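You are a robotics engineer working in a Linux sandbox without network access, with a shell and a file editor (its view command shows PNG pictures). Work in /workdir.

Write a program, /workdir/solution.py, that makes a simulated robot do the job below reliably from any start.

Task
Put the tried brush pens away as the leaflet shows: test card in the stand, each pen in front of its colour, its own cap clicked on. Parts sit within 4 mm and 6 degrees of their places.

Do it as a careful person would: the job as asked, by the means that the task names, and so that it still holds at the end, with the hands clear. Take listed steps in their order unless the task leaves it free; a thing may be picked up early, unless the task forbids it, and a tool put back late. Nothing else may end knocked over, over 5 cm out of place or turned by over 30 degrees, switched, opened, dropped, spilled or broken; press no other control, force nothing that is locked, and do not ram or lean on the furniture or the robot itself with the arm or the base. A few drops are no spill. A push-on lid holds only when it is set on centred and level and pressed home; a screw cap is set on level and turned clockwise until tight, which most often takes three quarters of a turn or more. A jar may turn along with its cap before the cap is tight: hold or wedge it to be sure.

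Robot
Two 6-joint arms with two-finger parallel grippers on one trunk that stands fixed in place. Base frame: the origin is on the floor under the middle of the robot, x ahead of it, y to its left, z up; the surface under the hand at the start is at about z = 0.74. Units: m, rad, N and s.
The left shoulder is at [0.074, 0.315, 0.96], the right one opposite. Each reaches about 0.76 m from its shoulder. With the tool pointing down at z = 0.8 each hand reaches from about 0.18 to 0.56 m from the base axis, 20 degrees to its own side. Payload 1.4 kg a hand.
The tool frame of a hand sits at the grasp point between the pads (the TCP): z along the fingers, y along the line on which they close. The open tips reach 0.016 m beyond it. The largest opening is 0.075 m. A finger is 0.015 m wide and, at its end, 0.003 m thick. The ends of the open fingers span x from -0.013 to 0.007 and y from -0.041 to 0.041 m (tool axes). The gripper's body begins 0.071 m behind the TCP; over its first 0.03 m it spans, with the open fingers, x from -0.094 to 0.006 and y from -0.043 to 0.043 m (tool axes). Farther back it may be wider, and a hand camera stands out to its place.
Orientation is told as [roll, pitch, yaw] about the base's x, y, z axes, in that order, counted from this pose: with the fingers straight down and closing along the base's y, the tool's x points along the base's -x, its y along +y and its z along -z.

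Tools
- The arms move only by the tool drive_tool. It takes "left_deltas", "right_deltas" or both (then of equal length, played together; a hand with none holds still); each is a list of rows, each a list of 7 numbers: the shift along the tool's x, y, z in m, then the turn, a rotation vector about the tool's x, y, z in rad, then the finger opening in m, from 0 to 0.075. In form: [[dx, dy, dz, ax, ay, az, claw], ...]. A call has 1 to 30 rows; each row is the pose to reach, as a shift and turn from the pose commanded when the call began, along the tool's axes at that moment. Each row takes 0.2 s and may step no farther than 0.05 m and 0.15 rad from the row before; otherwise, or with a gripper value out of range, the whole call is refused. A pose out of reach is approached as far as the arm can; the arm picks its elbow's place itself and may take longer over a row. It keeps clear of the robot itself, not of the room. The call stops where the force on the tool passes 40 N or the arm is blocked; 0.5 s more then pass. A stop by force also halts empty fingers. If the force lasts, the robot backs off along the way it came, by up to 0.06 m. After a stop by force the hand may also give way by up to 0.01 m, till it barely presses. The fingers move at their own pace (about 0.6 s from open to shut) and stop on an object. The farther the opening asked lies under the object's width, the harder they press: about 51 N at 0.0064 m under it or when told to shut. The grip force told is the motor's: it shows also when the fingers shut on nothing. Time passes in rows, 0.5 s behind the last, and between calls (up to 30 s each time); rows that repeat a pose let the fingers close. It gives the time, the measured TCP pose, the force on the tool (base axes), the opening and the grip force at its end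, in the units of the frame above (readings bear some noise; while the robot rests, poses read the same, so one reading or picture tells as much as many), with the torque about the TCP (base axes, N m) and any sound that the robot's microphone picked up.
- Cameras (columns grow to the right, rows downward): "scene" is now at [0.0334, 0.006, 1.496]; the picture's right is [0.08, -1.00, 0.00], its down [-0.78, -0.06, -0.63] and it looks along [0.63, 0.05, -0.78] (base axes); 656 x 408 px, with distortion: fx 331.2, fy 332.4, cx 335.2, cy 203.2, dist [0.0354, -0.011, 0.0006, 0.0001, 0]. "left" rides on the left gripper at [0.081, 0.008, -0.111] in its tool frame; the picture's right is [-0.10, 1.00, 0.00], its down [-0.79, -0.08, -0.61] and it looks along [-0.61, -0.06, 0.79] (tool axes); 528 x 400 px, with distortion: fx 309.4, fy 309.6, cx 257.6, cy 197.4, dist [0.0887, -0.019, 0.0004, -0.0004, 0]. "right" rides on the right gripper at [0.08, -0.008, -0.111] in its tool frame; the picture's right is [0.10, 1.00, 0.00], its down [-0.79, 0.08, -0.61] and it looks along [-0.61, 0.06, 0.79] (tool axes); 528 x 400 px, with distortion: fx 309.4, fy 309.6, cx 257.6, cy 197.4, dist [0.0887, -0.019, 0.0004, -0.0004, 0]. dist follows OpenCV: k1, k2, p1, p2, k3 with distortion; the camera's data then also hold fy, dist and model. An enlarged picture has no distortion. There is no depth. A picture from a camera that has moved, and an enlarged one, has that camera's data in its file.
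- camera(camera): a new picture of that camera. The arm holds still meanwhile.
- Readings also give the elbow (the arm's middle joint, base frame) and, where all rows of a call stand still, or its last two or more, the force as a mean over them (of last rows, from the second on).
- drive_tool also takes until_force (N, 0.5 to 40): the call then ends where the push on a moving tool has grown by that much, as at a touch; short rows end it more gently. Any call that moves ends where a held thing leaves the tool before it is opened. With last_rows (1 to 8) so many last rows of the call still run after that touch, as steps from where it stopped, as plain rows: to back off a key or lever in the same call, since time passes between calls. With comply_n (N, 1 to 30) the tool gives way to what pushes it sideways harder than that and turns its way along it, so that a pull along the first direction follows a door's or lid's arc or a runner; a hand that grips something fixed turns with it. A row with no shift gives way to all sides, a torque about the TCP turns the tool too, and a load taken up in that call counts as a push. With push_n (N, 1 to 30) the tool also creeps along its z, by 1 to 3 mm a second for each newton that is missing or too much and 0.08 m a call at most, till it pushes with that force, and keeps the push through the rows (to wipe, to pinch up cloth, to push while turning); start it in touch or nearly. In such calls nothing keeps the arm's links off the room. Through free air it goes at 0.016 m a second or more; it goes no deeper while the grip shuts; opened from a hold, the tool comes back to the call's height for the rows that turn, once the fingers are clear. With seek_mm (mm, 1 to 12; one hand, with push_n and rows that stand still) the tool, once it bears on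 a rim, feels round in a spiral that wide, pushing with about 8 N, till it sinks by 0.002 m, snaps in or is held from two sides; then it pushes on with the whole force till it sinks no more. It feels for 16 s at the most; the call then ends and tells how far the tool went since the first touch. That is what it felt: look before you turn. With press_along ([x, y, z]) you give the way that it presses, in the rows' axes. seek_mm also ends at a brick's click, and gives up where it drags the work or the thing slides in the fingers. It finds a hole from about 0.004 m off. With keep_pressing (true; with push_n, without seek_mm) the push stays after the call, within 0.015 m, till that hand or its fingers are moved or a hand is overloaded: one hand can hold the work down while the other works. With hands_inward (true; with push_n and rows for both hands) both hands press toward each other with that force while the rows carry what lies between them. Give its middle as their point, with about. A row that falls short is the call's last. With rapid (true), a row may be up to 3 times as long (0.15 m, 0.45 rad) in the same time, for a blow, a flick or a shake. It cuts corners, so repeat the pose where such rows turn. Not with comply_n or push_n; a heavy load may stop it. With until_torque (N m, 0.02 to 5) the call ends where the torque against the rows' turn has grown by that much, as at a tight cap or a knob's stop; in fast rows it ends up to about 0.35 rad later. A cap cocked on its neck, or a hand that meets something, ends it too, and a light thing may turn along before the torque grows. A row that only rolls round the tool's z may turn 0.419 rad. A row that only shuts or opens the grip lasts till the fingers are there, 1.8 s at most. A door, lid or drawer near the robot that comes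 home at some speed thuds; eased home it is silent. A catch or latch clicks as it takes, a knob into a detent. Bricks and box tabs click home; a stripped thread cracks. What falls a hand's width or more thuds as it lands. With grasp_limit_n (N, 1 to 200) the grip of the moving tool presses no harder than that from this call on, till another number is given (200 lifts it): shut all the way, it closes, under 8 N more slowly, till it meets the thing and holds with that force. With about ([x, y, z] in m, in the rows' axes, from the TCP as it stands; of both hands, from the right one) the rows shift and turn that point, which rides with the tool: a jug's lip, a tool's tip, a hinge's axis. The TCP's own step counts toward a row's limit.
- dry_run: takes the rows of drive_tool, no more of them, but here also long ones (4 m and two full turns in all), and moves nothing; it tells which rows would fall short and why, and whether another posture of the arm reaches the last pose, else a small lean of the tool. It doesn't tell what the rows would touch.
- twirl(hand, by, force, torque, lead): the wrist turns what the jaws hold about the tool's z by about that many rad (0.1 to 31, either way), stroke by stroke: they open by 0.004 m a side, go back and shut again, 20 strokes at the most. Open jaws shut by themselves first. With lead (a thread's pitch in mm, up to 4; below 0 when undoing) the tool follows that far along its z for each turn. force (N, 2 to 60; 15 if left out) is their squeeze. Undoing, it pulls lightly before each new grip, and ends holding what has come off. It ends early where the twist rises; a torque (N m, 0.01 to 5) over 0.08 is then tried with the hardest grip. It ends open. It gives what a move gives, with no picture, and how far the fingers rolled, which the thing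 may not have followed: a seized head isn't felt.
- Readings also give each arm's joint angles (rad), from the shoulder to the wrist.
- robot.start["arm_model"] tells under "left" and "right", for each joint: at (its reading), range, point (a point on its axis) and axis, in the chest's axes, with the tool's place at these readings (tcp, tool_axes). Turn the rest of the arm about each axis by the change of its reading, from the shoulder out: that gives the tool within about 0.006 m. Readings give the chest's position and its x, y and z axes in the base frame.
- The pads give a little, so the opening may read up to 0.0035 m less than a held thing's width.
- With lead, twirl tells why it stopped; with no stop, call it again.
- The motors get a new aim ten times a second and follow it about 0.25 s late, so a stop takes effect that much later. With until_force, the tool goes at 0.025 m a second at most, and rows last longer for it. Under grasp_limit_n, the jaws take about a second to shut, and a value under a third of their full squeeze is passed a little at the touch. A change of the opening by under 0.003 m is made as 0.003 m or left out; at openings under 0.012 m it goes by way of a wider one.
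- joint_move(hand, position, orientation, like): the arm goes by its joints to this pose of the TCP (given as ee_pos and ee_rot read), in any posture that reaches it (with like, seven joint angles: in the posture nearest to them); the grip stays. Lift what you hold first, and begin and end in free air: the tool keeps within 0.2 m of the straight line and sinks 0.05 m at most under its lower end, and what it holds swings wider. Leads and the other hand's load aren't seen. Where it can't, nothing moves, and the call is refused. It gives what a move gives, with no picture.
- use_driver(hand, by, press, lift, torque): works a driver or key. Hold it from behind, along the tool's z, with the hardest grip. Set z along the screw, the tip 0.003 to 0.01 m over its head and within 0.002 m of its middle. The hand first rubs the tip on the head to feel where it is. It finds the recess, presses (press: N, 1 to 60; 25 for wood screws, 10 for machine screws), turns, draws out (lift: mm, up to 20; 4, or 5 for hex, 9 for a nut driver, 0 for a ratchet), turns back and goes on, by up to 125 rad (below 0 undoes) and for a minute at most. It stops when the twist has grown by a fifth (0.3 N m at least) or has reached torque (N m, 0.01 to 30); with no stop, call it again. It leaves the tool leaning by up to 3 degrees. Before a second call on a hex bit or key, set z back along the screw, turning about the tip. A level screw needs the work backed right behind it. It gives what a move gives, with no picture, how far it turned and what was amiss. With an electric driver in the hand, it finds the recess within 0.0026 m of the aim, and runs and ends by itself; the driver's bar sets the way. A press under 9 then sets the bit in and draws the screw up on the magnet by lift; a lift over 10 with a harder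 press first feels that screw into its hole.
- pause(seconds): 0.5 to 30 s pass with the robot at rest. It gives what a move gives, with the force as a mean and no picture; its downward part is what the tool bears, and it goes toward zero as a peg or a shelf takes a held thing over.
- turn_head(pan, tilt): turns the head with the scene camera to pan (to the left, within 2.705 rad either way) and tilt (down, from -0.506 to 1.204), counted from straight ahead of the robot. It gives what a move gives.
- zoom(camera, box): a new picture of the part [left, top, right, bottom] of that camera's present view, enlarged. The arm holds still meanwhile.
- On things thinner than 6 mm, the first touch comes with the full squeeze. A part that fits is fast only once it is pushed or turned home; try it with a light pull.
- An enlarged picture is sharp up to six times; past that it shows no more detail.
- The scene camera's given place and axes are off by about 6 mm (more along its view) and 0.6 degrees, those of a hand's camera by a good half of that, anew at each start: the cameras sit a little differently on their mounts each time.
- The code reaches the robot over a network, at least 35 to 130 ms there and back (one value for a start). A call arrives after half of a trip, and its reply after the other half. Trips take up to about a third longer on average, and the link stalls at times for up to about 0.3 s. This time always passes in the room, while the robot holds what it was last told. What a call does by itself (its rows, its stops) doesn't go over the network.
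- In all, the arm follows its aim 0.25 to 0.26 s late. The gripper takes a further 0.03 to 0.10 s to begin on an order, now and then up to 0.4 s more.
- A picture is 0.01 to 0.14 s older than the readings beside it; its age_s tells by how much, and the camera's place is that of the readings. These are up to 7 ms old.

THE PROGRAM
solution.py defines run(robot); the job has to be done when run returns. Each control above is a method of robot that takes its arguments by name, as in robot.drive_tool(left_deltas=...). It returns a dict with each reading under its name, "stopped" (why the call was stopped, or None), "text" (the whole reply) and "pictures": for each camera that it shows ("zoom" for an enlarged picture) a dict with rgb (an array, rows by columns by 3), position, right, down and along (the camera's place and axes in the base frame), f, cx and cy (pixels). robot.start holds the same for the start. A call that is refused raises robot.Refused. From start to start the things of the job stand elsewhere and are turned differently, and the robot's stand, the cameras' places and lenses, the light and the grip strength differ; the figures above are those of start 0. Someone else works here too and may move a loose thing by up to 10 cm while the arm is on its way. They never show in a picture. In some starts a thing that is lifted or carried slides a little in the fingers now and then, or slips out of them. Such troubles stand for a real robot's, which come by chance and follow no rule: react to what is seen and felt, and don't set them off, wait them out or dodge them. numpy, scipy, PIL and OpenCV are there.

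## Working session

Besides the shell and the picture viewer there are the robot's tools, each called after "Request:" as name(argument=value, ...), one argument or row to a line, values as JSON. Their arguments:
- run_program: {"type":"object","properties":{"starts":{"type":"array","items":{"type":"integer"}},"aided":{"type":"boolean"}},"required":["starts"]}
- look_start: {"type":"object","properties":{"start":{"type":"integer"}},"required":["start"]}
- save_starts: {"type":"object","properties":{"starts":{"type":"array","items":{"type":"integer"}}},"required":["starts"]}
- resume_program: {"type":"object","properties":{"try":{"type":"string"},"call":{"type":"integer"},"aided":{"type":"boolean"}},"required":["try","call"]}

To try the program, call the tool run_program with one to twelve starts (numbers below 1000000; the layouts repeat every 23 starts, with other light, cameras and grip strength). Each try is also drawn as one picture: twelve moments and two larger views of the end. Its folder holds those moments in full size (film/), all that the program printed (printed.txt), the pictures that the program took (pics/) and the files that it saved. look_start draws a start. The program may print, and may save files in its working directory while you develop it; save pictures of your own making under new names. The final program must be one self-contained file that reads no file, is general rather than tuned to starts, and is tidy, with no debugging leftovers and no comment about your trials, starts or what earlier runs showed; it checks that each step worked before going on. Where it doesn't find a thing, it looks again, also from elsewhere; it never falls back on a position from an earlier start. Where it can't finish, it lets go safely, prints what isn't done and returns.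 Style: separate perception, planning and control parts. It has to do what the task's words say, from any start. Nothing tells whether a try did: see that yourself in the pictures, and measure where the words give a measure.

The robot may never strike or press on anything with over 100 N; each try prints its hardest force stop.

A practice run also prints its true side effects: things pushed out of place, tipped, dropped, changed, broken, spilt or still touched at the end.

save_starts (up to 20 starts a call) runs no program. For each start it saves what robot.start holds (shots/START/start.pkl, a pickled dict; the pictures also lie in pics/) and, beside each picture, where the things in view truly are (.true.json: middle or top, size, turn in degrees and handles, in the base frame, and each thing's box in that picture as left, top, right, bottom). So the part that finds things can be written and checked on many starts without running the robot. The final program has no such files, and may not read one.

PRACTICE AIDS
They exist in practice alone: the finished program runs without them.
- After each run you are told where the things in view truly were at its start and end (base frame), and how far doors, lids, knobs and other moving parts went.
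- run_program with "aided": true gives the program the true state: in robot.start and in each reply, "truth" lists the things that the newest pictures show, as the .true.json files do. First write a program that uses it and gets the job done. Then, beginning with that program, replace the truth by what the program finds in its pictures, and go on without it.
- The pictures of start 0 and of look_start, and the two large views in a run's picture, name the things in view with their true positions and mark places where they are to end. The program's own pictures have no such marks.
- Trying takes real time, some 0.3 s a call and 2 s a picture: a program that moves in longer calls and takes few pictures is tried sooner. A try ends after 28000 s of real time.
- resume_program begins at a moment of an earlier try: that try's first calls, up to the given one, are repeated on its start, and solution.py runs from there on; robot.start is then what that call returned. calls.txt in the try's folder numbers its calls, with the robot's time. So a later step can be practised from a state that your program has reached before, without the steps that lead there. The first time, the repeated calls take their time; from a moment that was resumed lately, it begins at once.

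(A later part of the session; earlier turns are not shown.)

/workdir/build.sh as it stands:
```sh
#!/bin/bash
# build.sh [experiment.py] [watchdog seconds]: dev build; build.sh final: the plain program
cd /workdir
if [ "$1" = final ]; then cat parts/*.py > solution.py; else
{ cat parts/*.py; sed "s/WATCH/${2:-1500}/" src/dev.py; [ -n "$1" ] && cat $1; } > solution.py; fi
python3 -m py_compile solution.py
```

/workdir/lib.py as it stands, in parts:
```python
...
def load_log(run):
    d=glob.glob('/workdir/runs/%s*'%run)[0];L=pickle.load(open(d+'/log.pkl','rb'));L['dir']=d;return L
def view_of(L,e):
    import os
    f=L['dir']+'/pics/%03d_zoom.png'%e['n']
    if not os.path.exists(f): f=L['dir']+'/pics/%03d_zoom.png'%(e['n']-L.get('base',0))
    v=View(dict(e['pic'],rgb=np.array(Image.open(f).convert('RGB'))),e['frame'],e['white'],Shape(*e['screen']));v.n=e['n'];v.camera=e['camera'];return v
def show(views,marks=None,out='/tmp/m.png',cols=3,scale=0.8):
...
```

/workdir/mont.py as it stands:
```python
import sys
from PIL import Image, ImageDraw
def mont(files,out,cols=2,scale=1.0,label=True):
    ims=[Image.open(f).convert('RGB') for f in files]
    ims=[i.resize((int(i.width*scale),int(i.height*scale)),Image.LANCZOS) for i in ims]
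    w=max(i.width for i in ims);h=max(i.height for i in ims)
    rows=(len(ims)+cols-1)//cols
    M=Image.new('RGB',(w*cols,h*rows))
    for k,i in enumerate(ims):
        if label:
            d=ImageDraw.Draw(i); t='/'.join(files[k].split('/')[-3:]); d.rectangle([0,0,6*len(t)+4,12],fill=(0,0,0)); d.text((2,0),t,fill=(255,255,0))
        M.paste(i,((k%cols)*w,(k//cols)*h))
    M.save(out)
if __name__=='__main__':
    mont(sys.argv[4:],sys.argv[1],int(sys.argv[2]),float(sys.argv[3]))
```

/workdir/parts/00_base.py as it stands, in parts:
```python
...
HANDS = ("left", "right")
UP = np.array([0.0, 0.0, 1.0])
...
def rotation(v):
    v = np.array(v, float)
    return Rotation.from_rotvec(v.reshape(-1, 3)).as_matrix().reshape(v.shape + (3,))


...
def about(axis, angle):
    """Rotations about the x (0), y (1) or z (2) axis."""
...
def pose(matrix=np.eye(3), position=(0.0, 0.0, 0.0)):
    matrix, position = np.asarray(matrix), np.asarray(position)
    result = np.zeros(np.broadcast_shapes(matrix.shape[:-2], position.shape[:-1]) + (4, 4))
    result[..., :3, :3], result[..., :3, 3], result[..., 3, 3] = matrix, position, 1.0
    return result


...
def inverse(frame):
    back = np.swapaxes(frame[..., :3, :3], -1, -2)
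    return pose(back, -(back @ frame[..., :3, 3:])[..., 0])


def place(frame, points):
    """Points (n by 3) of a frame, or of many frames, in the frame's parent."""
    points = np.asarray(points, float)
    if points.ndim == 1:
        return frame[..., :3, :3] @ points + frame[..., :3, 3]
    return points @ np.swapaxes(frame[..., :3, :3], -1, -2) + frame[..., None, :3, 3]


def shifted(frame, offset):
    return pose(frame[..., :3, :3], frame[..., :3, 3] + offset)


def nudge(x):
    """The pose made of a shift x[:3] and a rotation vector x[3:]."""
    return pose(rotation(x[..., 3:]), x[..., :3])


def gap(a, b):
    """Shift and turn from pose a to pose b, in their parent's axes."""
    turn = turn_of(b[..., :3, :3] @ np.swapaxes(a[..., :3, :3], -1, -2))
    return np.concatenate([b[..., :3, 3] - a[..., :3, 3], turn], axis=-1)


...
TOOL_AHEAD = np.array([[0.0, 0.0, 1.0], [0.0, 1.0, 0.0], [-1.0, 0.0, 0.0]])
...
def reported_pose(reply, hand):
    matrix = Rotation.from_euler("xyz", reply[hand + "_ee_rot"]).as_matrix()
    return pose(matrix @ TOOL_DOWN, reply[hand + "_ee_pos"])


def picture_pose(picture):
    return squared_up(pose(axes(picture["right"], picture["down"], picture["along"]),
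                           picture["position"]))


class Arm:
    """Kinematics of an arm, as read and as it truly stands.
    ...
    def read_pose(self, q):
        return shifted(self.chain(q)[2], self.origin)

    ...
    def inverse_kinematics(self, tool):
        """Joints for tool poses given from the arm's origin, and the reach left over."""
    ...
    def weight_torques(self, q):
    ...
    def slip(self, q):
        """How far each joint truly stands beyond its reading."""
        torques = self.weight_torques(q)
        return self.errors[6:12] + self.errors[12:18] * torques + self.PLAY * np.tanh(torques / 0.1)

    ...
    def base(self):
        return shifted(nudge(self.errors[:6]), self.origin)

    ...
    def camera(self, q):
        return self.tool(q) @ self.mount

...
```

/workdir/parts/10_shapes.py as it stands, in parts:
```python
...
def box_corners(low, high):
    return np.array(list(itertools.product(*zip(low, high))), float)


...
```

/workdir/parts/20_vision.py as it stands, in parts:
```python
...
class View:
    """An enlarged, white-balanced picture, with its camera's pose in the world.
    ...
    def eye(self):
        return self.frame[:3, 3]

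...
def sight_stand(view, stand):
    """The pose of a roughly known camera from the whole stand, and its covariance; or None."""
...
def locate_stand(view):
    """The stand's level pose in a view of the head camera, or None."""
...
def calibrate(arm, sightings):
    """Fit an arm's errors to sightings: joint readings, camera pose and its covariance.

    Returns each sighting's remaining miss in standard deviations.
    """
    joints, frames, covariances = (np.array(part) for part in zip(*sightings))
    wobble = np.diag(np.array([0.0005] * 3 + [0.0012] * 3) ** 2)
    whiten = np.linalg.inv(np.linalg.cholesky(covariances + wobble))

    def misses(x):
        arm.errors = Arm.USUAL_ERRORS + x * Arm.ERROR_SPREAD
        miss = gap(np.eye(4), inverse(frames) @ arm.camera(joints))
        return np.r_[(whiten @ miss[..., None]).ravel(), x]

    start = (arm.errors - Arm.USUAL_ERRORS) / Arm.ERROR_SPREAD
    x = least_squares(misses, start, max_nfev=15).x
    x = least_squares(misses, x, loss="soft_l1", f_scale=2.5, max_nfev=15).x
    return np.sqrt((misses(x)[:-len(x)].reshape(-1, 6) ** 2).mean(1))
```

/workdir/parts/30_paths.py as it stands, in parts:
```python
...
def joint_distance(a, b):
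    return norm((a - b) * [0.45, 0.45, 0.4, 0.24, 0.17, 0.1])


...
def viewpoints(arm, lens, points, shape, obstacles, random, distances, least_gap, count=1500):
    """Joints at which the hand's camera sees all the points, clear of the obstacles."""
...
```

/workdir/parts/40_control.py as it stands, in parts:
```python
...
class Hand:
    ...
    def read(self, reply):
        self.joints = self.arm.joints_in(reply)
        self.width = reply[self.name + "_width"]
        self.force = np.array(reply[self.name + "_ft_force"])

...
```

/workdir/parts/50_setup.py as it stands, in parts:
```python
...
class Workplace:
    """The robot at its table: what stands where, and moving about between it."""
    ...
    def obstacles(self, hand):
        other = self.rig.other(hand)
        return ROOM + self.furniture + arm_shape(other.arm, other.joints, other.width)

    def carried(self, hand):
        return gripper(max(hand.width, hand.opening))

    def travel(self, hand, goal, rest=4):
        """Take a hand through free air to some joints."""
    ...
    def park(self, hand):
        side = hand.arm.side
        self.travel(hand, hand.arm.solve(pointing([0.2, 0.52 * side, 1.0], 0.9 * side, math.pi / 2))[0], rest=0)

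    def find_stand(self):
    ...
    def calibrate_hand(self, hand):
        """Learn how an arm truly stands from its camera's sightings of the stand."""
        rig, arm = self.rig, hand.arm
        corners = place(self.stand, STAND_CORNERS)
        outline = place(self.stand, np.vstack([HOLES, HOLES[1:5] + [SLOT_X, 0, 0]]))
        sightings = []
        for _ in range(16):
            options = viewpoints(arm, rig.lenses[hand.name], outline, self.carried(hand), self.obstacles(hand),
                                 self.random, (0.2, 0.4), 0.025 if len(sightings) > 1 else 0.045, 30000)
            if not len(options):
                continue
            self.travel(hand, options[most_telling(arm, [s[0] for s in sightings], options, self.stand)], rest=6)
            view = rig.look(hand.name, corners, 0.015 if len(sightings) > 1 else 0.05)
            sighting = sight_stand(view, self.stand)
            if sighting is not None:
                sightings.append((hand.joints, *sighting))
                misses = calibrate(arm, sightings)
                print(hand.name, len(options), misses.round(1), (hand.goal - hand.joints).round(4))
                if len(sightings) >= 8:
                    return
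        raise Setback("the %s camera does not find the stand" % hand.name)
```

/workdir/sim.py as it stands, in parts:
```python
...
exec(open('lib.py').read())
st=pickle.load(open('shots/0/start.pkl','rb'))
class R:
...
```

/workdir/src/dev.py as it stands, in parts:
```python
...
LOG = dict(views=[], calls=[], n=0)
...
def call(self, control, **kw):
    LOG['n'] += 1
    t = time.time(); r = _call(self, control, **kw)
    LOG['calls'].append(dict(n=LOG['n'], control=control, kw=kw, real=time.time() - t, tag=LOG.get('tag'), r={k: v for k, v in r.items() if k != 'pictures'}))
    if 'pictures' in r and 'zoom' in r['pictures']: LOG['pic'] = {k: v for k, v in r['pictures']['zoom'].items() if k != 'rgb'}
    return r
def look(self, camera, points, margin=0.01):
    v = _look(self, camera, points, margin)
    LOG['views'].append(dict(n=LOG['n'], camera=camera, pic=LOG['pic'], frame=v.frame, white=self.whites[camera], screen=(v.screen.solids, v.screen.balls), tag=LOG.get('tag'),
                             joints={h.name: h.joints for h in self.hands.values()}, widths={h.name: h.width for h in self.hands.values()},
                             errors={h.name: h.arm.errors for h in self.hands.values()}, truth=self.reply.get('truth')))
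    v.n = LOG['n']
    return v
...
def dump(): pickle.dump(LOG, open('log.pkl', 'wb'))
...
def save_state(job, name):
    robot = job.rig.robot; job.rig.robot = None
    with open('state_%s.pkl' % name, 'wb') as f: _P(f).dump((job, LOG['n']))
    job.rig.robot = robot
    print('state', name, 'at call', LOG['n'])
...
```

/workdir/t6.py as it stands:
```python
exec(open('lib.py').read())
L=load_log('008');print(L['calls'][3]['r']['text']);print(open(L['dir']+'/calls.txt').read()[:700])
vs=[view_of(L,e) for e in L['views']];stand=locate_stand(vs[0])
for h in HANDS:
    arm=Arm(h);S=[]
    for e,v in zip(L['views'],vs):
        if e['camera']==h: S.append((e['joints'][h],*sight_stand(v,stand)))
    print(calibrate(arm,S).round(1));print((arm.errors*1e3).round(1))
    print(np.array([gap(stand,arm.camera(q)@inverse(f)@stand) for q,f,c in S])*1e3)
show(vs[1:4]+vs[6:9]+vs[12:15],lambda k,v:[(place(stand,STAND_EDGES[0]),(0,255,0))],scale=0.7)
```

View /tmp/m.png

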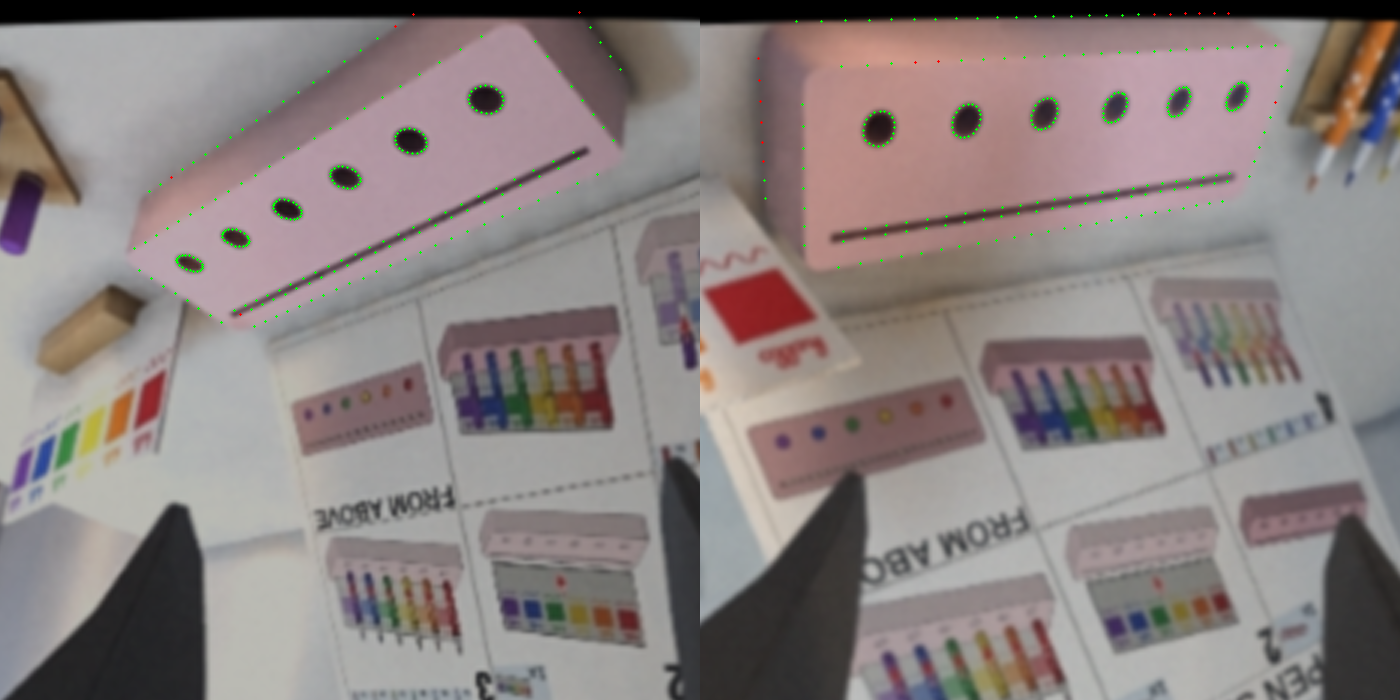

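```bash
cd /workdir; ls runs/008_start0/pics | grep png | tr '\n' ' '; python3 - <<'E'
exec(open('lib.py').read())
L=load_log('008');print([e['n'] for e in L['views']]);print([ (k,str(v)[:150]) for k,v in L['calls'][4]['r'].items()])
E
df -h /workdir | tail -1
```

```text
000_left.png 000_right.png 000_scene.png 006_zoom.png 007_zoom.png 010_zoom.png 013_zoom.png 017_zoom.png 021_zoom.png 025_zoom.png 029_zoom.png 033_zoom.png 036_zoom.png 043_zoom.png 047_zoom.png 050_zoom.png 054_zoom.png 057_zoom.png 060_zoom.png 063_zoom.png 067_zoom.png [5, 6, 8, 10, 13, 16, 19, 22, 25, 27, 32, 35, 37, 40, 42, 44, 46, 49]
[('stopped', 'None'), ('text', '2.21 times; it has an f, cx and cy of its own'), ('2.21 times; it has an f, cx and cy of its own', ''), ('truth', "[{'name': 'pen test card', 'centre': [0.577, -0.154, 0.808], 'size': [0.25, 0.003, 0.124], 'yaw': -85.0, 'tilt': 2, 'foot_top_z': [0.746, 0.87]}, {'na")]
/dev/vda        252G  1.7G   80G   3% /
```

```bash
cd /workdir; python3 - <<'E'
p='/workdir/lib.py';s=open(p).read()
a=s.index("    import os\n");b=s.index("    v=View(dict(e['pic']")
s=s[:a]+"    F=sorted(glob.glob(L['dir']+'/pics/*_zoom.png'),key=lambda f:int(f.split('/')[-1].split('_')[0]));f=F[[x['n'] for x in L['views']].index(e['n'])-len(L['views'])]\n"+s[b:]
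open(p,'w').write(s)
E
sed -i "s/;print(L\['calls'\]\[3\].*$//" t6.py; timeout 100 python3 t6.py
```

```text
[0.9 1.1 1.4 1.3 0.9 0.5 1.  0.9]
[-18.9   6.4   2.2   5.6 -13.6   2.5   4.5  -5.7   4.  -63.6 -28.9 -57.1  -0.    1.    0.3   6.8   7.6   9.2  -1.3  -1.1   0.6  -0.7   5.5   4.8]
[[ -0.8959   0.084   -0.5262   2.8026   1.0148  -0.2836]
 [  0.2807   1.0987   0.1927  -0.2772  -1.2811   2.8881]
 [  0.0387   1.0485   0.8177   2.3782   4.0559   5.7783]
 [  0.3072  -0.1058   0.359   -2.9439 -12.5904  -4.2411]
 [  0.9502  -0.606   -0.5318  -1.333   -0.752    0.0881]
 [ -0.277    0.377   -0.204    1.1724   0.8999   2.2949]
 [ -0.1142  -0.6619   0.3191   1.1129   5.6443  -0.3541]
 [  0.0045  -0.3176  -0.0171   0.7821  -1.2272  -2.7861]]
[0.7 0.8 1.7 1.  1.5 0.6 0.8 0.8]
[ -3.2   6.4  -2.5  -2.1 -14.3   1.3   2.4  -5.1   1.6  16.  -27.2 -14.2  -0.    0.8   0.2   7.7   4.6   9.2  -0.4  -1.5   0.2   5.8   2.5   2.2]
[[-0.6808  0.3324 -0.6761 -0.0368 -0.3204 -1.1557]
 [ 0.2232  0.5255  0.6471  2.909  -6.4713  1.6495]
 [ 0.3349 -2.2019  1.167  -1.3721 -0.0189 -0.3121]
 [ 0.2932 -0.7422 -1.1704  0.6457  0.4022 -1.6878]
 [-0.5016  1.6617  0.8437 -1.6541 -0.8729  1.3927]
 [ 0.0682  0.1756 -0.3143  1.0508  1.6866  2.876 ]
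 [-0.1708 -0.2324 -0.9351  0.7352 -1.8121  1.6564]
 [ 0.7312 -0.5186  0.6631  0.4642 -1.0178 -2.4167]]
```

View /tmp/m.png

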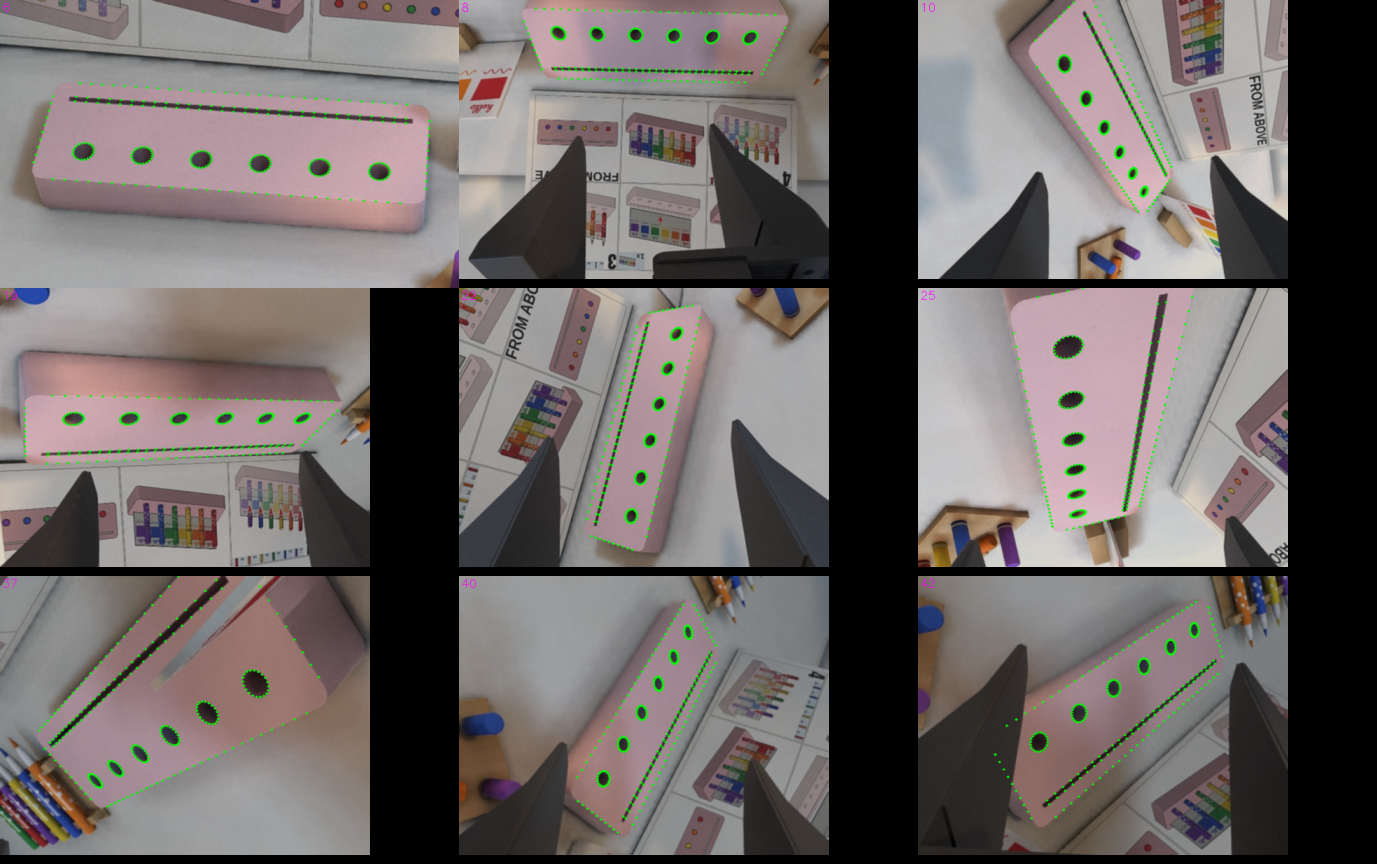

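```bash
cd /workdir; cat > t6.py <<'E'
exec(open('lib.py').read())
L=load_log('008');st=pickle.load(open('shots/0/start.pkl','rb'))
vs=[view_of(L,e) for e in L['views']];stand=locate_stand(vs[0])
for s in (0,3,7):
    x=pickle.load(open('shots/%d/start.pkl'%s,'rb'))
    for h in HANDS: print(gap(Arm(h).given_mount,inverse(reported_pose(x,h))@picture_pose(x['pictures'][h]))*1e3)
for h in HANDS:
    arm=Arm(h);S=[]
    for e,v in zip(L['views'],vs):
        if e['camera']==h:
            T=picture_pose(e['pic'])@inverse(arm.given_mount);q=e['joints'][h];print(gap(arm.read_pose(q),T)*1e3,e['pic']['age_s'])
            S.append((arm.inverse_kinematics(shifted(T,-arm.origin))[0],*sight_stand(v,stand)))
    print(calibrate(arm,S).round(1));print((arm.errors*1e3).round(1))
    print(np.array([gap(stand,arm.camera(q)@inverse(f)@stand) for q,f,c in S])*1e3)
E
timeout 100 python3 t6.py
```

```text
[ 0.0494 -0.0459  0.4118  1.3723 -0.8366  1.4179]
[-0.0486 -0.1647  0.1306 -0.1067 -1.0973  0.847 ]
[-0.7764 -0.0739  0.0897 -0.6868  2.5713 -1.1835]
[-0.3935  0.071   0.1499 -0.7935  2.5724 -0.6439]
[-0.6543  0.3605  0.3166 -1.4718  0.646  -2.4271]
[-0.0771 -0.2624  0.119  -1.7521 -0.0115 -1.363 ]
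[-0.2544 -0.594  -0.2542 -0.386  -0.5768 -0.4709] 0.028
[-0.5929 -0.5656 -0.4366 -0.8247  0.0343 -0.4348] 0.029
[-0.5089  0.0081 -0.7304 -1.0392 -0.0736 -1.336 ] 0.034
[-0.67   -1.0979 -0.4945  0.1075 -0.5859 -0.4741] 0.05
[-0.6251 -0.5474 -0.4782 -0.5732 -0.2082 -0.7045] 0.031
[-0.7052 -0.1531 -0.3451 -0.7652 -0.4676 -0.7309] 0.05
[-0.5546 -0.4413 -0.3825 -0.331   0.4341 -1.0298] 0.028
[-0.7543 -0.7044 -0.4899 -0.4825 -0.5036 -0.5546] 0.042
[0.8 1.1 1.3 1.3 0.9 0.5 1.  0.9]
[-18.1   6.5   2.4   6.2 -12.9   2.8   5.1  -8.2   4.  -61.9 -28.9 -57.   -0.    1.1   0.3   7.    7.5   9.2  -1.4  -1.4   0.6  -1.    5.6   4.9]
[[ -0.7242   0.1153  -0.384    3.1276   0.6073   0.045 ]
 [  0.3184   1.0383   0.0879  -0.7608  -1.0843   2.9391]
 [ -0.1312   1.1565   0.7902   2.4668   3.9602   5.3961]
 [  0.3595  -0.2209   0.3999  -2.6492 -12.4472  -3.9919]
 [  0.9397  -0.5512  -0.6557  -1.2423  -0.6844   0.1665]
 [ -0.2394   0.3309  -0.0409   1.5022   0.6825   2.3542]
 [ -0.2904  -0.5822   0.335    1.1502   6.0913  -0.5787]
 [  0.0736  -0.3979  -0.1641   0.5749  -1.3373  -2.8285]]
[-0.3406 -0.7609 -0.5183 -0.3236  0.3344  0.0321] 0.031
[-0.1115 -0.2219 -0.163  -0.3288 -0.8684 -1.8126] 0.04
[ 0.4433 -0.7733 -0.2784 -0.8298 -0.4365 -1.6972] 0.029
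[ 0.0578 -0.6442 -0.4537 -0.9442 -0.107  -0.6159] 0.028
[ 0.3155 -0.7162 -0.3674  0.1455 -0.2028 -0.8086] 0.03
[ 0.12   -0.3249 -0.3583 -0.2349 -0.1547 -1.2883] 0.028
[ 0.0602 -0.1284 -0.4079 -0.4692 -0.2073 -1.1227] 0.042
[ 0.0358 -0.6211 -0.4836 -0.5702  0.2929 -0.3323] 0.038
[0.8 0.9 1.8 1.  1.5 0.6 0.8 0.8]
[ -3.    6.2  -1.2  -1.  -14.4   1.8   3.1  -4.4   3.9  14.  -27.6 -14.1  -0.    0.8   0.2   7.2   5.1   9.1  -0.3  -1.9   0.6   5.2   2.8   2.3]
[[-0.8933  0.1714 -0.7944 -0.362  -0.1982 -0.3693]
 [ 0.1869  0.5316  0.8061  2.9921 -6.5373  1.0649]
 [ 0.5529 -2.4205  1.0473 -1.5549  0.4048 -0.6131]
 [ 0.2721 -0.8557 -1.1096  0.1676  0.4233 -1.8892]
 [-0.4049  1.7757  0.9612 -1.1547 -0.6154  1.2867]
 [ 0.2633  0.3482 -0.2223  1.3014  1.2473  2.9547]
 [-0.1908 -0.2034 -1.0156  0.546  -1.2124  1.6318]
 [ 0.5721 -0.4517  0.7447  0.5477 -0.6219 -2.3064]]
```

```bash
cd /workdir; cat > t5.py <<'E'
exec(open('lib.py').read())
V=pickle.load(open('V0.pkl','rb'));L=load_log('008');vs=[view_of(L,e) for e in L['views']];stand=pose(np.eye(3),[0.5325,0.13,0.78]);st0=locate_stand(vs[0])
fix=stand@inverse(stand@nudge(np.r_[0.00013,0,0,0,0.0045,0]))
for h in HANDS:
    arm=Arm(h);E=[e for e in V if e['h']==h];ik=lambda p:arm.inverse_kinematics(shifted(picture_pose(p)@inverse(arm.given_mount),-arm.origin))[0]
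    Q=[ik(e['p']) for e in E];C=[fix@e['C'] for e in E];W=[np.diag(1/np.array([.0004]*3+[.001]*3))]*len(E);lag=[e['lag'] for e in E]
    for e,v in zip(L['views'],vs):
        if e['camera']==h:
            f,c=sight_stand(v,st0);Q.append(ik(e['pic']));C.append(stand@inverse(st0)@f);W.append(np.linalg.inv(np.linalg.cholesky(c+np.diag(np.array([.0003]*3+[.0007]*3)**2))))
    Q,C,W=map(np.array,(Q,C,W));T=arm.weight_torques(Q);L0=Arm.LINKS.copy();F0=Arm.FLANGE.copy()
    def chain(q,tilt):
        q=q-[0,0,np.pi/2,0,0,0];M=np.eye(3);p=np.zeros((len(q),3))
        for i,a in enumerate(Arm.JOINT_AXES): p=p+M@(L0[i]+tilt[i,:3]);M=M@rotation(tilt[i,3:])@about(a,q[:,i])
        return pose(M@TOOL_AHEAD,p+M@F0)
    for name,extra in [('plain',0),('links',0),('tilts',0),('scale',[Q]),('play',[np.tanh(T/.1)]),('k1',[np.sin(Q),np.cos(Q)])]+[('k%d'%k,[np.sin(k*Q),np.cos(k*Q)]) for k in (2,3,4)]+[('bend',0)]:
        def res(x):
            arm.errors=Arm.USUAL_ERRORS+x[:24]*Arm.ERROR_SPREAD*2;y=x[24:];tilt=np.zeros((6,6))
            q=Q+arm.slip(Q)
            if extra: q=q+sum(e*y[6*i:6*i+6]*0.01 for i,e in enumerate(extra))
            if name=='links': tilt[:,:3]=y.reshape(6,3)*0.003
            if name=='tilts': tilt[:,3:]=y.reshape(6,3)*0.01
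            cam=arm.base@chain(q,tilt)@arm.mount
            if name=='bend':
                d=cam[:,:3,3]-arm.origin;m=np.cross(d,-UP);cam=pose(np.eye(3),arm.origin)@pose(rotation(m*y[0]*0.02))@pose(np.eye(3),-arm.origin)@cam
            return np.r_[(W@gap(np.eye(4),inverse(C)@cam)[...,None]).ravel(),x]
        r=least_squares(res,np.zeros(42));m=res(r.x)[:-42].reshape(-1,6)
        print(h,name,round(r.cost),m[:-8].std().round(2),m[-8:].std().round(2),(arm.errors[12:18]*1e3).round(1),(r.x[24:]*10).round(0).astype(int) if r.cost<0.7*base_cost else '') if name!='plain' else (print(h,name,round(r.cost),m[:-8].std().round(2),m[-8:].std().round(2)),globals().update(base_cost=r.cost))
E
timeout 500 python3 t5.py
```

```text
left plain 417 1.81 2.04
left links 385 1.76 1.86 [ 0.   1.2 -1.4  6.6  8.1 13.2] 
left tilts 381 1.74 1.9 [-0.   1.1 -1.   5.1  9.5 10.8] 
left scale 404 1.78 1.99 [0.  0.1 0.1 2.  7.  7.8] 
left play 409 1.8 2.0 [-0.   1.1 -0.7  5.6  8.   9. ] 
left k1 390 1.77 1.91 [0.  1.5 0.2 1.6 6.7 7. ] 
left k2 390 1.76 1.93 [-0.   1.7  0.4  1.6  8.4 10.5] 
left k3 392 1.76 1.94 [ 0.   1.3  0.7  2.4  8.9 12.9] 
left k4 391 1.76 1.93 [-0.   1.2  0.3  3.6  9.2 13.1] 
left bend 412 1.8 2.01 [ 0.   0.9 -1.1  4.4  8.2  8.9] 
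right plain 262 1.3 2.06
right links 250 1.29 1.97 [-0.   0.5 -0.5  6.3  4.7  9.4] 
right tilts 243 1.34 1.75 [ 0.   0.6 -1.1  8.   3.1 11.5] 
right scale 253 1.28 2.02 [-0.   0.2 -0.1  6.9 -4.3  7.6] 
right play 261 1.3 2.05 [-0.   0.6 -1.1  7.7  5.7  9. ] 
right k1 251 1.27 2.01 [ 0.   0.4 -0.2  7.2 -2.6  7.8] 
right k2 250 1.28 2.0 [-0.   1.4 -0.7  7.4  6.4  9. ] 
right k3 243 1.27 1.97 [-0.   0.9 -0.5  7.3  9.5  7.5] 
right k4 237 1.26 1.92 [-0.   0.7 -0.5  7.7 11.1  6.9] 
right bend 262 1.3 2.06 [-0.   0.6 -1.1  8.   5.6  7.9] 
```

```bash
cd /workdir; sed -i 's/wobble = np.diag(np.array(\[0.0005\] \* 3 + \[0.0012\] \* 3) \*\* 2)/wobble = np.diag(np.array([0.0006] * 3 + [0.002] * 3) ** 2)/' parts/20_vision.py; python3 mont.py /tmp/m.png 2 1.0 runs/001_start0/pics/00[7-9]_zoom.png $(ls runs/007_start0/pics/*right.png | tail -1)
```

```text
(no output)
```

View /tmp/m.png

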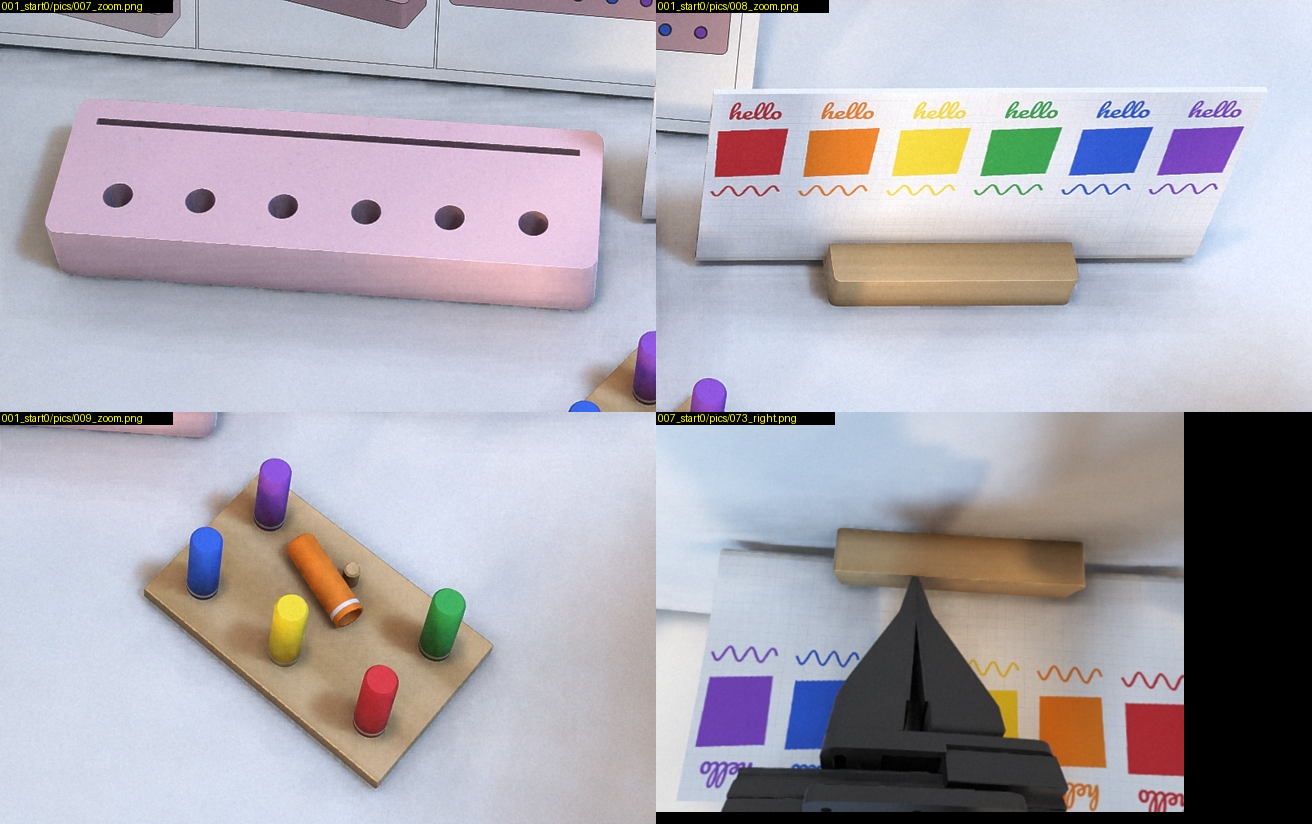

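```bash
cd /workdir; sed -i '/print(hand.name, len(options)/d; s/                misses = calibrate(arm, sightings)/                calibrate(arm, sightings)/; s/len(sightings) >= 8/len(sightings) >= 7/' parts/50_setup.py
cat > e5.py <<'E'
def run(robot):
    job = Workplace(robot); rig = job.rig; t = time.time(); T = {}
    def note():
        for x in rig.reply.get('truth') or []: T[x['name']] = x
    try:
        for hand in rig.hands.values(): job.park(hand)
        job.find_stand(); LOG['stand'] = job.stand; note()
        LOG['tag'] = 'tile'
        for lo, hi in (((0.28, 0.0), (0.72, 0.62)), ((0.28, -0.5), (0.62, 0.12)), ((0.52, -0.56), (0.9, 0.05))):
            rig.look('scene', box_corners([*lo, 0.74], [*hi, 0.8]), 0.0); note()
        LOG['tag'] = 'leaflet'
        rig.look('scene', place(job.stand, box_corners([0.15, -0.1, 0.05], [0.3, 0.1, 0.2])), 0.0); note()
        rig.look('scene', place(job.stand, box_corners([0.08, -0.28, -0.04], [0.25, 0.28, 0.1])), 0.0); note()
        groups = {k: np.array([x['centre'] for n, x in T.items() if k in n]) for k in ('brush', 'cap', 'test card')}
        groups['test card'] = groups['test card'] + np.array([[0, .1, 0], [0, -.1, 0]])
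        LOG['tag'] = 'close'
        for k in groups: rig.look('scene', groups[k], 0.06); note()
        for hand in rig.hands.values():
            LOG['tag'] = 'cal'; job.calibrate_hand(hand)
            for k in (('brush',) if hand.name == 'left' else ('cap', 'test card')):
                LOG['tag'] = k
                for i in range(2):
                    P = groups[k] if k == 'test card' else groups[k][3 * i:3 * i + 3]
                    o = viewpoints(hand.arm, rig.lenses[hand.name], P, job.carried(hand), job.obstacles(hand), job.random, (0.2, 0.38), 0.02, 20000)
                    if len(o): job.travel(hand, o[np.argmin(joint_distance(o, hand.joints) - 0.0 * i)]); rig.look(hand.name, P, 0.07); note()
            job.park(hand)
        save_state(job, 'cal')
        print(job.stand[:2, 3], round(time.time() - t))
    finally: LOG['truth'] = T; dump()
E
./build.sh e5.py 600
```

```text
(no output)
```

Request:
run_program(
  starts=[0,1,3,5,6,10,19],
  aided=true,
)

```text
start 0: the program ran to its end; ended at 155 s after 64 calls; force stops 0; side effects: none; picture: runs/009_start0/film.png
truly, at the start (base frame, m): pen test card middle [0.577, -0.154, 0.808], turned -85.0 degrees; red brush pen middle [0.553, 0.522, 0.76], turned -92.0 degrees; orange brush pen middle [0.547, 0.363, 0.76], turned -92.0 degrees; yellow brush pen middle [0.55, 0.443, 0.76], turned -92.0 degrees; green brush pen middle [0.554, 0.562, 0.76], turned -92.0 degrees; blue brush pen middle [0.548, 0.403, 0.76], turned -92.0 degrees; purple brush pen middle [0.551, 0.482, 0.76], turned -92.0 degrees; red pen cap middle [0.358, -0.084, 0.77], turned -128.0 degrees; orange pen cap middle [0.424, -0.062, 0.755], turned 123.0 degrees; yellow pen cap middle [0.389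, -0.045, 0.77], turned -128.0 degrees; green pen cap middle [0.398, -0.115, 0.77], turned -128.0 degrees; blue pen cap middle [0.42, -0.005, 0.77], turned -128.0 degrees; purple pen cap middle [0.459, -0.036, 0.77], turned -128.0 degrees; notched pen rest middle [0.533, 0.463, 0.749], turned -92.0 degrees; wooden peg board middle [0.409, -0.06, 0.75], turned -128.0 degrees
truly, at the end (base frame, m): pen test card middle [0.577, -0.154, 0.808], turned -85.0 degrees; red brush pen middle [0.553, 0.522, 0.76], turned -92.0 degrees; orange brush pen middle [0.547, 0.363, 0.76], turned -92.0 degrees; yellow brush pen middle [0.55, 0.443, 0.76], turned -92.0 degrees; green brush pen middle [0.554, 0.562, 0.76], turned -92.0 degrees; blue brush pen middle [0.548, 0.403, 0.76], turned -92.0 degrees; purple brush pen middle [0.551, 0.482, 0.76], turned -92.0 degrees; red pen cap middle [0.358, -0.084, 0.77], turned -128.0 degrees; orange pen cap middle [0.424, -0.062, 0.755], turned 123.0 degrees; yellow pen cap middle [0.389, -0.045, 0.77], turned -128.0 degrees; green pen cap middle [0.398, -0.115, 0.77], turned -128.0 degrees; blue pen cap middle [0.42, -0.005, 0.77], turned -128.0 degrees; purple pen cap middle [0.459, -0.036, 0.77], turned -128.0 degrees; notched pen rest middle [0.533, 0.463, 0.749], turned -92.0 degrees
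state cal at call 64
[0.5264 0.132 ] 121

start 1: the program ran to its end; ended at 157 s after 68 calls; force stops 0; side effects: none; picture: runs/009_start1/film.png
truly, at the start (base frame, m): pen test card middle [0.689, -0.364, 0.808], turned -80.0 degrees; red brush pen middle [0.534, 0.358, 0.76], turned -81.0 degrees; orange brush pen middle [0.559, 0.2, 0.76], turned -81.0 degrees; yellow brush pen middle [0.546, 0.279, 0.76], turned -81.0 degrees; green brush pen middle [0.527, 0.397, 0.76], turned -81.0 degrees; blue brush pen middle [0.553, 0.239, 0.76], turned -81.0 degrees; purple brush pen middle [0.54, 0.318, 0.76], turned -81.0 degrees; red pen cap middle [0.42, -0.228, 0.77], turned -94.0 degrees; orange pen cap middle [0.455, -0.182, 0.756], turned -124.0 degrees; yellow pen cap middle [0.424, -0.178, 0.77], turned -94.0 degrees; green pen cap middle [0.459, -0.225, 0.756], turned 33.0 degrees; blue pen cap middle [0.409, -0.124, 0.756], turned 157.0 degrees; purple pen cap middle [0.468, -0.147, 0.756], turned -157.0 degrees; notched pen rest middle [0.526, 0.296, 0.749], turned -81.0 degrees; wooden peg board middle [0.449, -0.18, 0.75], turned -94.0 degrees
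truly, at the end (base frame, m): pen test card middle [0.689, -0.364, 0.808], turned -80.0 degrees; red brush pen middle [0.534, 0.358, 0.76], turned -81.0 degrees; orange brush pen middle [0.559, 0.2, 0.76], turned -81.0 degrees; yellow brush pen middle [0.546, 0.279, 0.76], turned -81.0 degrees; green brush pen middle [0.527, 0.397, 0.76], turned -81.0 degrees; blue brush pen middle [0.553, 0.239, 0.76], turned -81.0 degrees; purple brush pen middle [0.54, 0.318, 0.76], turned -81.0 degrees; red pen cap middle [0.42, -0.228, 0.77], turned -94.0 degrees; orange pen cap middle [0.455, -0.182, 0.756], turned -124.0 degrees; yellow pen cap middle [0.424, -0.178, 0.77], turned -94.0 degrees; green pen cap middle [0.459, -0.225, 0.756], turned 33.0 degrees; blue pen cap middle [0.409, -0.124, 0.756], turned 157.0 degrees; purple pen cap middle [0.468, -0.147, 0.756], turned -157.0 degrees
state cal at call 68
[ 0.6094 -0.0165] 121

start 3: the program ran to its end; ended at 154 s after 67 calls; force stops 0; side effects: none; picture: runs/009_start3/film.png
truly, at the start (base frame, m): pen test card middle [0.743, -0.272, 0.808], turned -62.0 degrees; red brush pen middle [0.539, 0.331, 0.76], turned -102.0 degrees; orange brush pen middle [0.507, 0.175, 0.76], turned -102.0 degrees; yellow brush pen middle [0.523, 0.253, 0.76], turned -102.0 degrees; green brush pen middle [0.547, 0.371, 0.76], turned -102.0 degrees; blue brush pen middle [0.515, 0.214, 0.76], turned -102.0 degrees; purple brush pen middle [0.531, 0.292, 0.76], turned -102.0 degrees; red pen cap middle [0.417, -0.206, 0.77], turned -87.0 degrees; orange pen cap middle [0.464, -0.153, 0.77], turned -87.0 degrees; yellow pen cap middle [0.414, -0.156, 0.77], turned -87.0 degrees; green pen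 cap middle [0.452, -0.227, 0.755], turned -129.0 degrees; blue pen cap middle [0.411, -0.106, 0.77], turned -87.0 degrees; purple pen cap middle [0.461, -0.104, 0.77], turned -87.0 degrees; notched pen rest middle [0.51, 0.276, 0.749], turned -102.0 degrees; wooden peg board middle [0.439, -0.155, 0.75], turned -87.0 degrees; pink pen stand middle [0.65, 0.03, 0.76], turned -90.0 degrees
truly, at the end (base frame, m): pen test card middle [0.743, -0.272, 0.808], turned -62.0 degrees; red brush pen middle [0.539, 0.331, 0.76], turned -102.0 degrees; orange brush pen middle [0.507, 0.175, 0.76], turned -102.0 degrees; yellow brush pen middle [0.523, 0.253, 0.76], turned -102.0 degrees; green brush pen middle [0.547, 0.371, 0.76], turned -102.0 degrees; blue brush pen middle [0.515, 0.214, 0.76], turned -102.0 degrees; purple brush pen middle [0.531, 0.292, 0.76], turned -102.0 degrees; red pen cap middle [0.417, -0.206, 0.77], turned -87.0 degrees; orange pen cap middle [0.464, -0.153, 0.77], turned -87.0 degrees; yellow pen cap middle [0.414, -0.156, 0.77], turned -87.0 degrees; green pen cap middle [0.452, -0.227, 0.755], turned -129.0 degrees; blue pen cap middle [0.411, -0.106, 0.77], turned -87.0 degrees; purple pen cap middle [0.461, -0.104, 0.77], turned -87.0 degrees
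state cal at call 67
[0.6314 0.0351] 116

start 5: the program ran to its end; ended at 142 s after 64 calls; force stops 0; side effects: none; picture: runs/009_start5/film.png
truly, at the start (base frame, m): pen test card middle [0.74, -0.35, 0.808], turned -85.0 degrees; red brush pen middle [0.578, 0.38, 0.76], turned -79.0 degrees; orange brush pen middle [0.61, 0.223, 0.76], turned -79.0 degrees; yellow brush pen middle [0.594, 0.302, 0.76], turned -79.0 degrees; green brush pen middle [0.57, 0.42, 0.76], turned -79.0 degrees; blue brush pen middle [0.602, 0.263, 0.76], turned -79.0 degrees; purple brush pen middle [0.586, 0.341, 0.76], turned -79.0 degrees; red pen cap middle [0.492, -0.204, 0.756], turned -55.0 degrees; orange pen cap middle [0.531, -0.161, 0.77], turned -90.0 degrees; yellow pen cap middle [0.481, -0.161, 0.77], turned -90.0 degrees; green pen cap middle [0.531, -0.211, 0.77], turned -90.0 degrees; blue pen cap middle [0.475, -0.095, 0.756], turned -91.0 degrees; purple pen cap middle [0.521, -0.097, 0.756], turned -22.0 degrees; notched pen rest middle [0.572, 0.318, 0.749], turned -79.0 degrees
truly, at the end (base frame, m): pen test card middle [0.74, -0.35, 0.808], turned -85.0 degrees; red brush pen middle [0.578, 0.38, 0.76], turned -79.0 degrees; orange brush pen middle [0.61, 0.223, 0.76], turned -79.0 degrees; yellow brush pen middle [0.594, 0.302, 0.76], turned -79.0 degrees; green brush pen middle [0.57, 0.42, 0.76], turned -79.0 degrees; blue brush pen middle [0.602, 0.263, 0.76], turned -79.0 degrees; purple brush pen middle [0.586, 0.341, 0.76], turned -79.0 degrees; red pen cap middle [0.492, -0.204, 0.756], turned -55.0 degrees; orange pen cap middle [0.531, -0.161, 0.77], turned -90.0 degrees; yellow pen cap middle [0.481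, -0.161, 0.77], turned -90.0 degrees; green pen cap middle [0.531, -0.211, 0.77], turned -90.0 degrees; blue pen cap middle [0.475, -0.095, 0.756], turned -91.0 degrees; purple pen cap middle [0.521, -0.097, 0.756], turned -22.0 degrees
state cal at call 64
[ 0.6422 -0.0252] 112

start 6: the program ran to its end; ended at 148 s after 65 calls; force stops 0; side effects: none; picture: runs/009_start6/film.png
truly, at the start (base frame, m): pen test card middle [0.776, -0.126, 0.808], turned -63.0 degrees; red brush pen middle [0.57, 0.463, 0.76], turned -119.0 degrees; orange brush pen middle [0.493, 0.323, 0.76], turned -119.0 degrees; yellow brush pen middle [0.532, 0.393, 0.76], turned -119.0 degrees; green brush pen middle [0.59, 0.498, 0.76], turned -119.0 degrees; blue brush pen middle [0.512, 0.358, 0.76], turned -119.0 degrees; purple brush pen middle [0.551, 0.428, 0.76], turned -119.0 degrees; red pen cap middle [0.584, -0.192, 0.748], turned -42.0 degrees; orange pen cap middle [0.46, -0.026, 0.77], turned -96.0 degrees; yellow pen cap middle [0.41, -0.021, 0.77], turned -96.0 degrees; green pen cap middle [0.455, -0.075, 0.77], turned -96.0 degrees; blue pen cap middle [0.386, 0.061, 0.748], turned 113.0 degrees; purple pen cap middle [0.465, 0.024, 0.77], turned -96.0 degrees; wooden peg board middle [0.435, -0.023, 0.75], turned -96.0 degrees; pink pen stand middle [0.6, 0.13, 0.76], turned -90.0 degrees; notched pen rest middle [0.526, 0.419, 0.749], turned -119.0 degrees
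truly, at the end (base frame, m): pen test card middle [0.776, -0.126, 0.808], turned -63.0 degrees; red brush pen middle [0.57, 0.463, 0.76], turned -119.0 degrees; orange brush pen middle [0.493, 0.323, 0.76], turned -119.0 degrees; yellow brush pen middle [0.532, 0.393, 0.76], turned -119.0 degrees; green brush pen middle [0.59, 0.498, 0.76], turned -119.0 degrees; blue brush pen middle [0.512, 0.358, 0.76], turned -119.0 degrees; purple brush pen middle [0.551, 0.428, 0.76], turned -119.0 degrees; red pen cap middle [0.584, -0.192, 0.748], turned -42.0 degrees; orange pen cap middle [0.46, -0.026, 0.77], turned -96.0 degrees; yellow pen cap middle [0.41, -0.021, 0.77], turned -96.0 degrees; green pen cap middle [0.455, -0.075, 0.77], turned -96.0 degrees; blue pen cap middle [0.386, 0.061, 0.748], turned 113.0 degrees; purple pen cap middle [0.465, 0.024, 0.77], turned -96.0 degrees; notched pen rest middle [0.526, 0.419, 0.749], turned -119.0 degrees
state cal at call 65
[0.5869 0.1313] 117

start 10: the program ran to its end; ended at 151 s after 62 calls; force stops 0; side effects: none; picture: runs/009_start10/film.png
truly, at the start (base frame, m): pen test card middle [0.798, -0.316, 0.808], turned -118.0 degrees; red brush pen middle [0.571, 0.382, 0.76], turned -98.0 degrees; orange brush pen middle [0.549, 0.224, 0.76], turned -98.0 degrees; yellow brush pen middle [0.56, 0.303, 0.76], turned -98.0 degrees; green brush pen middle [0.577, 0.422, 0.76], turned -98.0 degrees; blue brush pen middle [0.555, 0.263, 0.76], turned -98.0 degrees; purple brush pen middle [0.566, 0.343, 0.76], turned -98.0 degrees; red pen cap middle [0.458, -0.268, 0.755], turned -129.0 degrees; orange pen cap middle [0.544, -0.297, 0.755], turned -67.0 degrees; yellow pen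 cap middle [0.489, -0.246, 0.77], turned -121.0 degrees; green pen cap middle [0.517, -0.325, 0.755], turned 178.0 degrees; blue pen cap middle [0.515, -0.204, 0.77], turned -121.0 degrees; purple pen cap middle [0.558, -0.23, 0.77], turned -121.0 degrees; notched pen rest middle [0.545, 0.325, 0.749], turned -98.0 degrees; wooden peg board middle [0.511, -0.259, 0.75], turned -121.0 degrees
truly, at the end (base frame, m): pen test card middle [0.798, -0.316, 0.808], turned -118.0 degrees; red brush pen middle [0.571, 0.382, 0.76], turned -98.0 degrees; orange brush pen middle [0.549, 0.224, 0.76], turned -98.0 degrees; yellow brush pen middle [0.56, 0.303, 0.76], turned -98.0 degrees; green brush pen middle [0.577, 0.422, 0.76], turned -98.0 degrees; blue brush pen middle [0.555, 0.263, 0.76], turned -98.0 degrees; purple brush pen middle [0.566, 0.343, 0.76], turned -98.0 degrees; red pen cap middle [0.458, -0.268, 0.755], turned -129.0 degrees; orange pen cap middle [0.544, -0.297, 0.755], turned -67.0 degrees; yellow pen cap middle [0.489, -0.246, 0.77], turned -121.0 degrees; green pen cap middle [0.517, -0.325, 0.755], turned 178.0 degrees; blue pen cap middle [0.515, -0.204, 0.77], turned -121.0 degrees; purple pen cap middle [0.558, -0.23, 0.77], turned -121.0 degrees
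state cal at call 62
[ 0.5825 -0.0072] 117

start 19: the program ran to its end; ended at 151 s after 66 calls; force stops 0; side effects: none; picture: runs/009_start19/film.png
truly, at the start (base frame, m): pen test card middle [0.651, -0.328, 0.808], turned -88.0 degrees; red brush pen middle [0.486, 0.319, 0.76], turned -110.0 degrees; orange brush pen middle [0.431, 0.169, 0.76], turned -110.0 degrees; yellow brush pen middle [0.458, 0.244, 0.76], turned -110.0 degrees; green brush pen middle [0.5, 0.357, 0.76], turned -110.0 degrees; blue brush pen middle [0.444, 0.206, 0.76], turned -110.0 degrees; purple brush pen middle [0.472, 0.281, 0.76], turned -110.0 degrees; red pen cap middle [0.369, -0.285, 0.77], turned -76.0 degrees; orange pen cap middle [0.409, -0.239, 0.756], turned -156.0 degrees; yellow pen cap middle [0.357, -0.237, 0.77], turned -76.0 degrees; green pen cap middle [0.418, -0.273, 0.77], turned -76.0 degrees; blue pen cap middle [0.345, -0.188, 0.77], turned -76.0 degrees; purple pen cap middle [0.379, -0.184, 0.756], turned -38.0 degrees; notched pen rest middle [0.449, 0.269, 0.749], turned -110.0 degrees; wooden peg board middle [0.381, -0.231, 0.75], turned -76.0 degrees
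truly, at the end (base frame, m): pen test card middle [0.651, -0.328, 0.808], turned -88.0 degrees; red brush pen middle [0.486, 0.319, 0.76], turned -110.0 degrees; orange brush pen middle [0.431, 0.169, 0.76], turned -110.0 degrees; yellow brush pen middle [0.458, 0.244, 0.76], turned -110.0 degrees; green brush pen middle [0.5, 0.357, 0.76], turned -110.0 degrees; blue brush pen middle [0.444, 0.206, 0.76], turned -110.0 degrees; purple brush pen middle [0.472, 0.281, 0.76], turned -110.0 degrees; red pen cap middle [0.369, -0.285, 0.77], turned -76.0 degrees; orange pen cap middle [0.409, -0.239, 0.756], turned -156.0 degrees; yellow pen cap middle [0.357, -0.237, 0.77], turned -76.0 degrees; green pen cap middle [0.418, -0.273, 0.77], turned -76.0 degrees; blue pen cap middle [0.345, -0.188, 0.77], turned -76.0 degrees; purple pen cap middle [0.379, -0.184, 0.756], turned -38.0 degrees; wooden peg board middle [0.381, -0.231, 0.75], turned -76.0 degrees; notched pen rest middle [0.449, 0.269, 0.749], turned -110.0 degrees
state cal at call 66
[ 0.5342 -0.0737] 119
```

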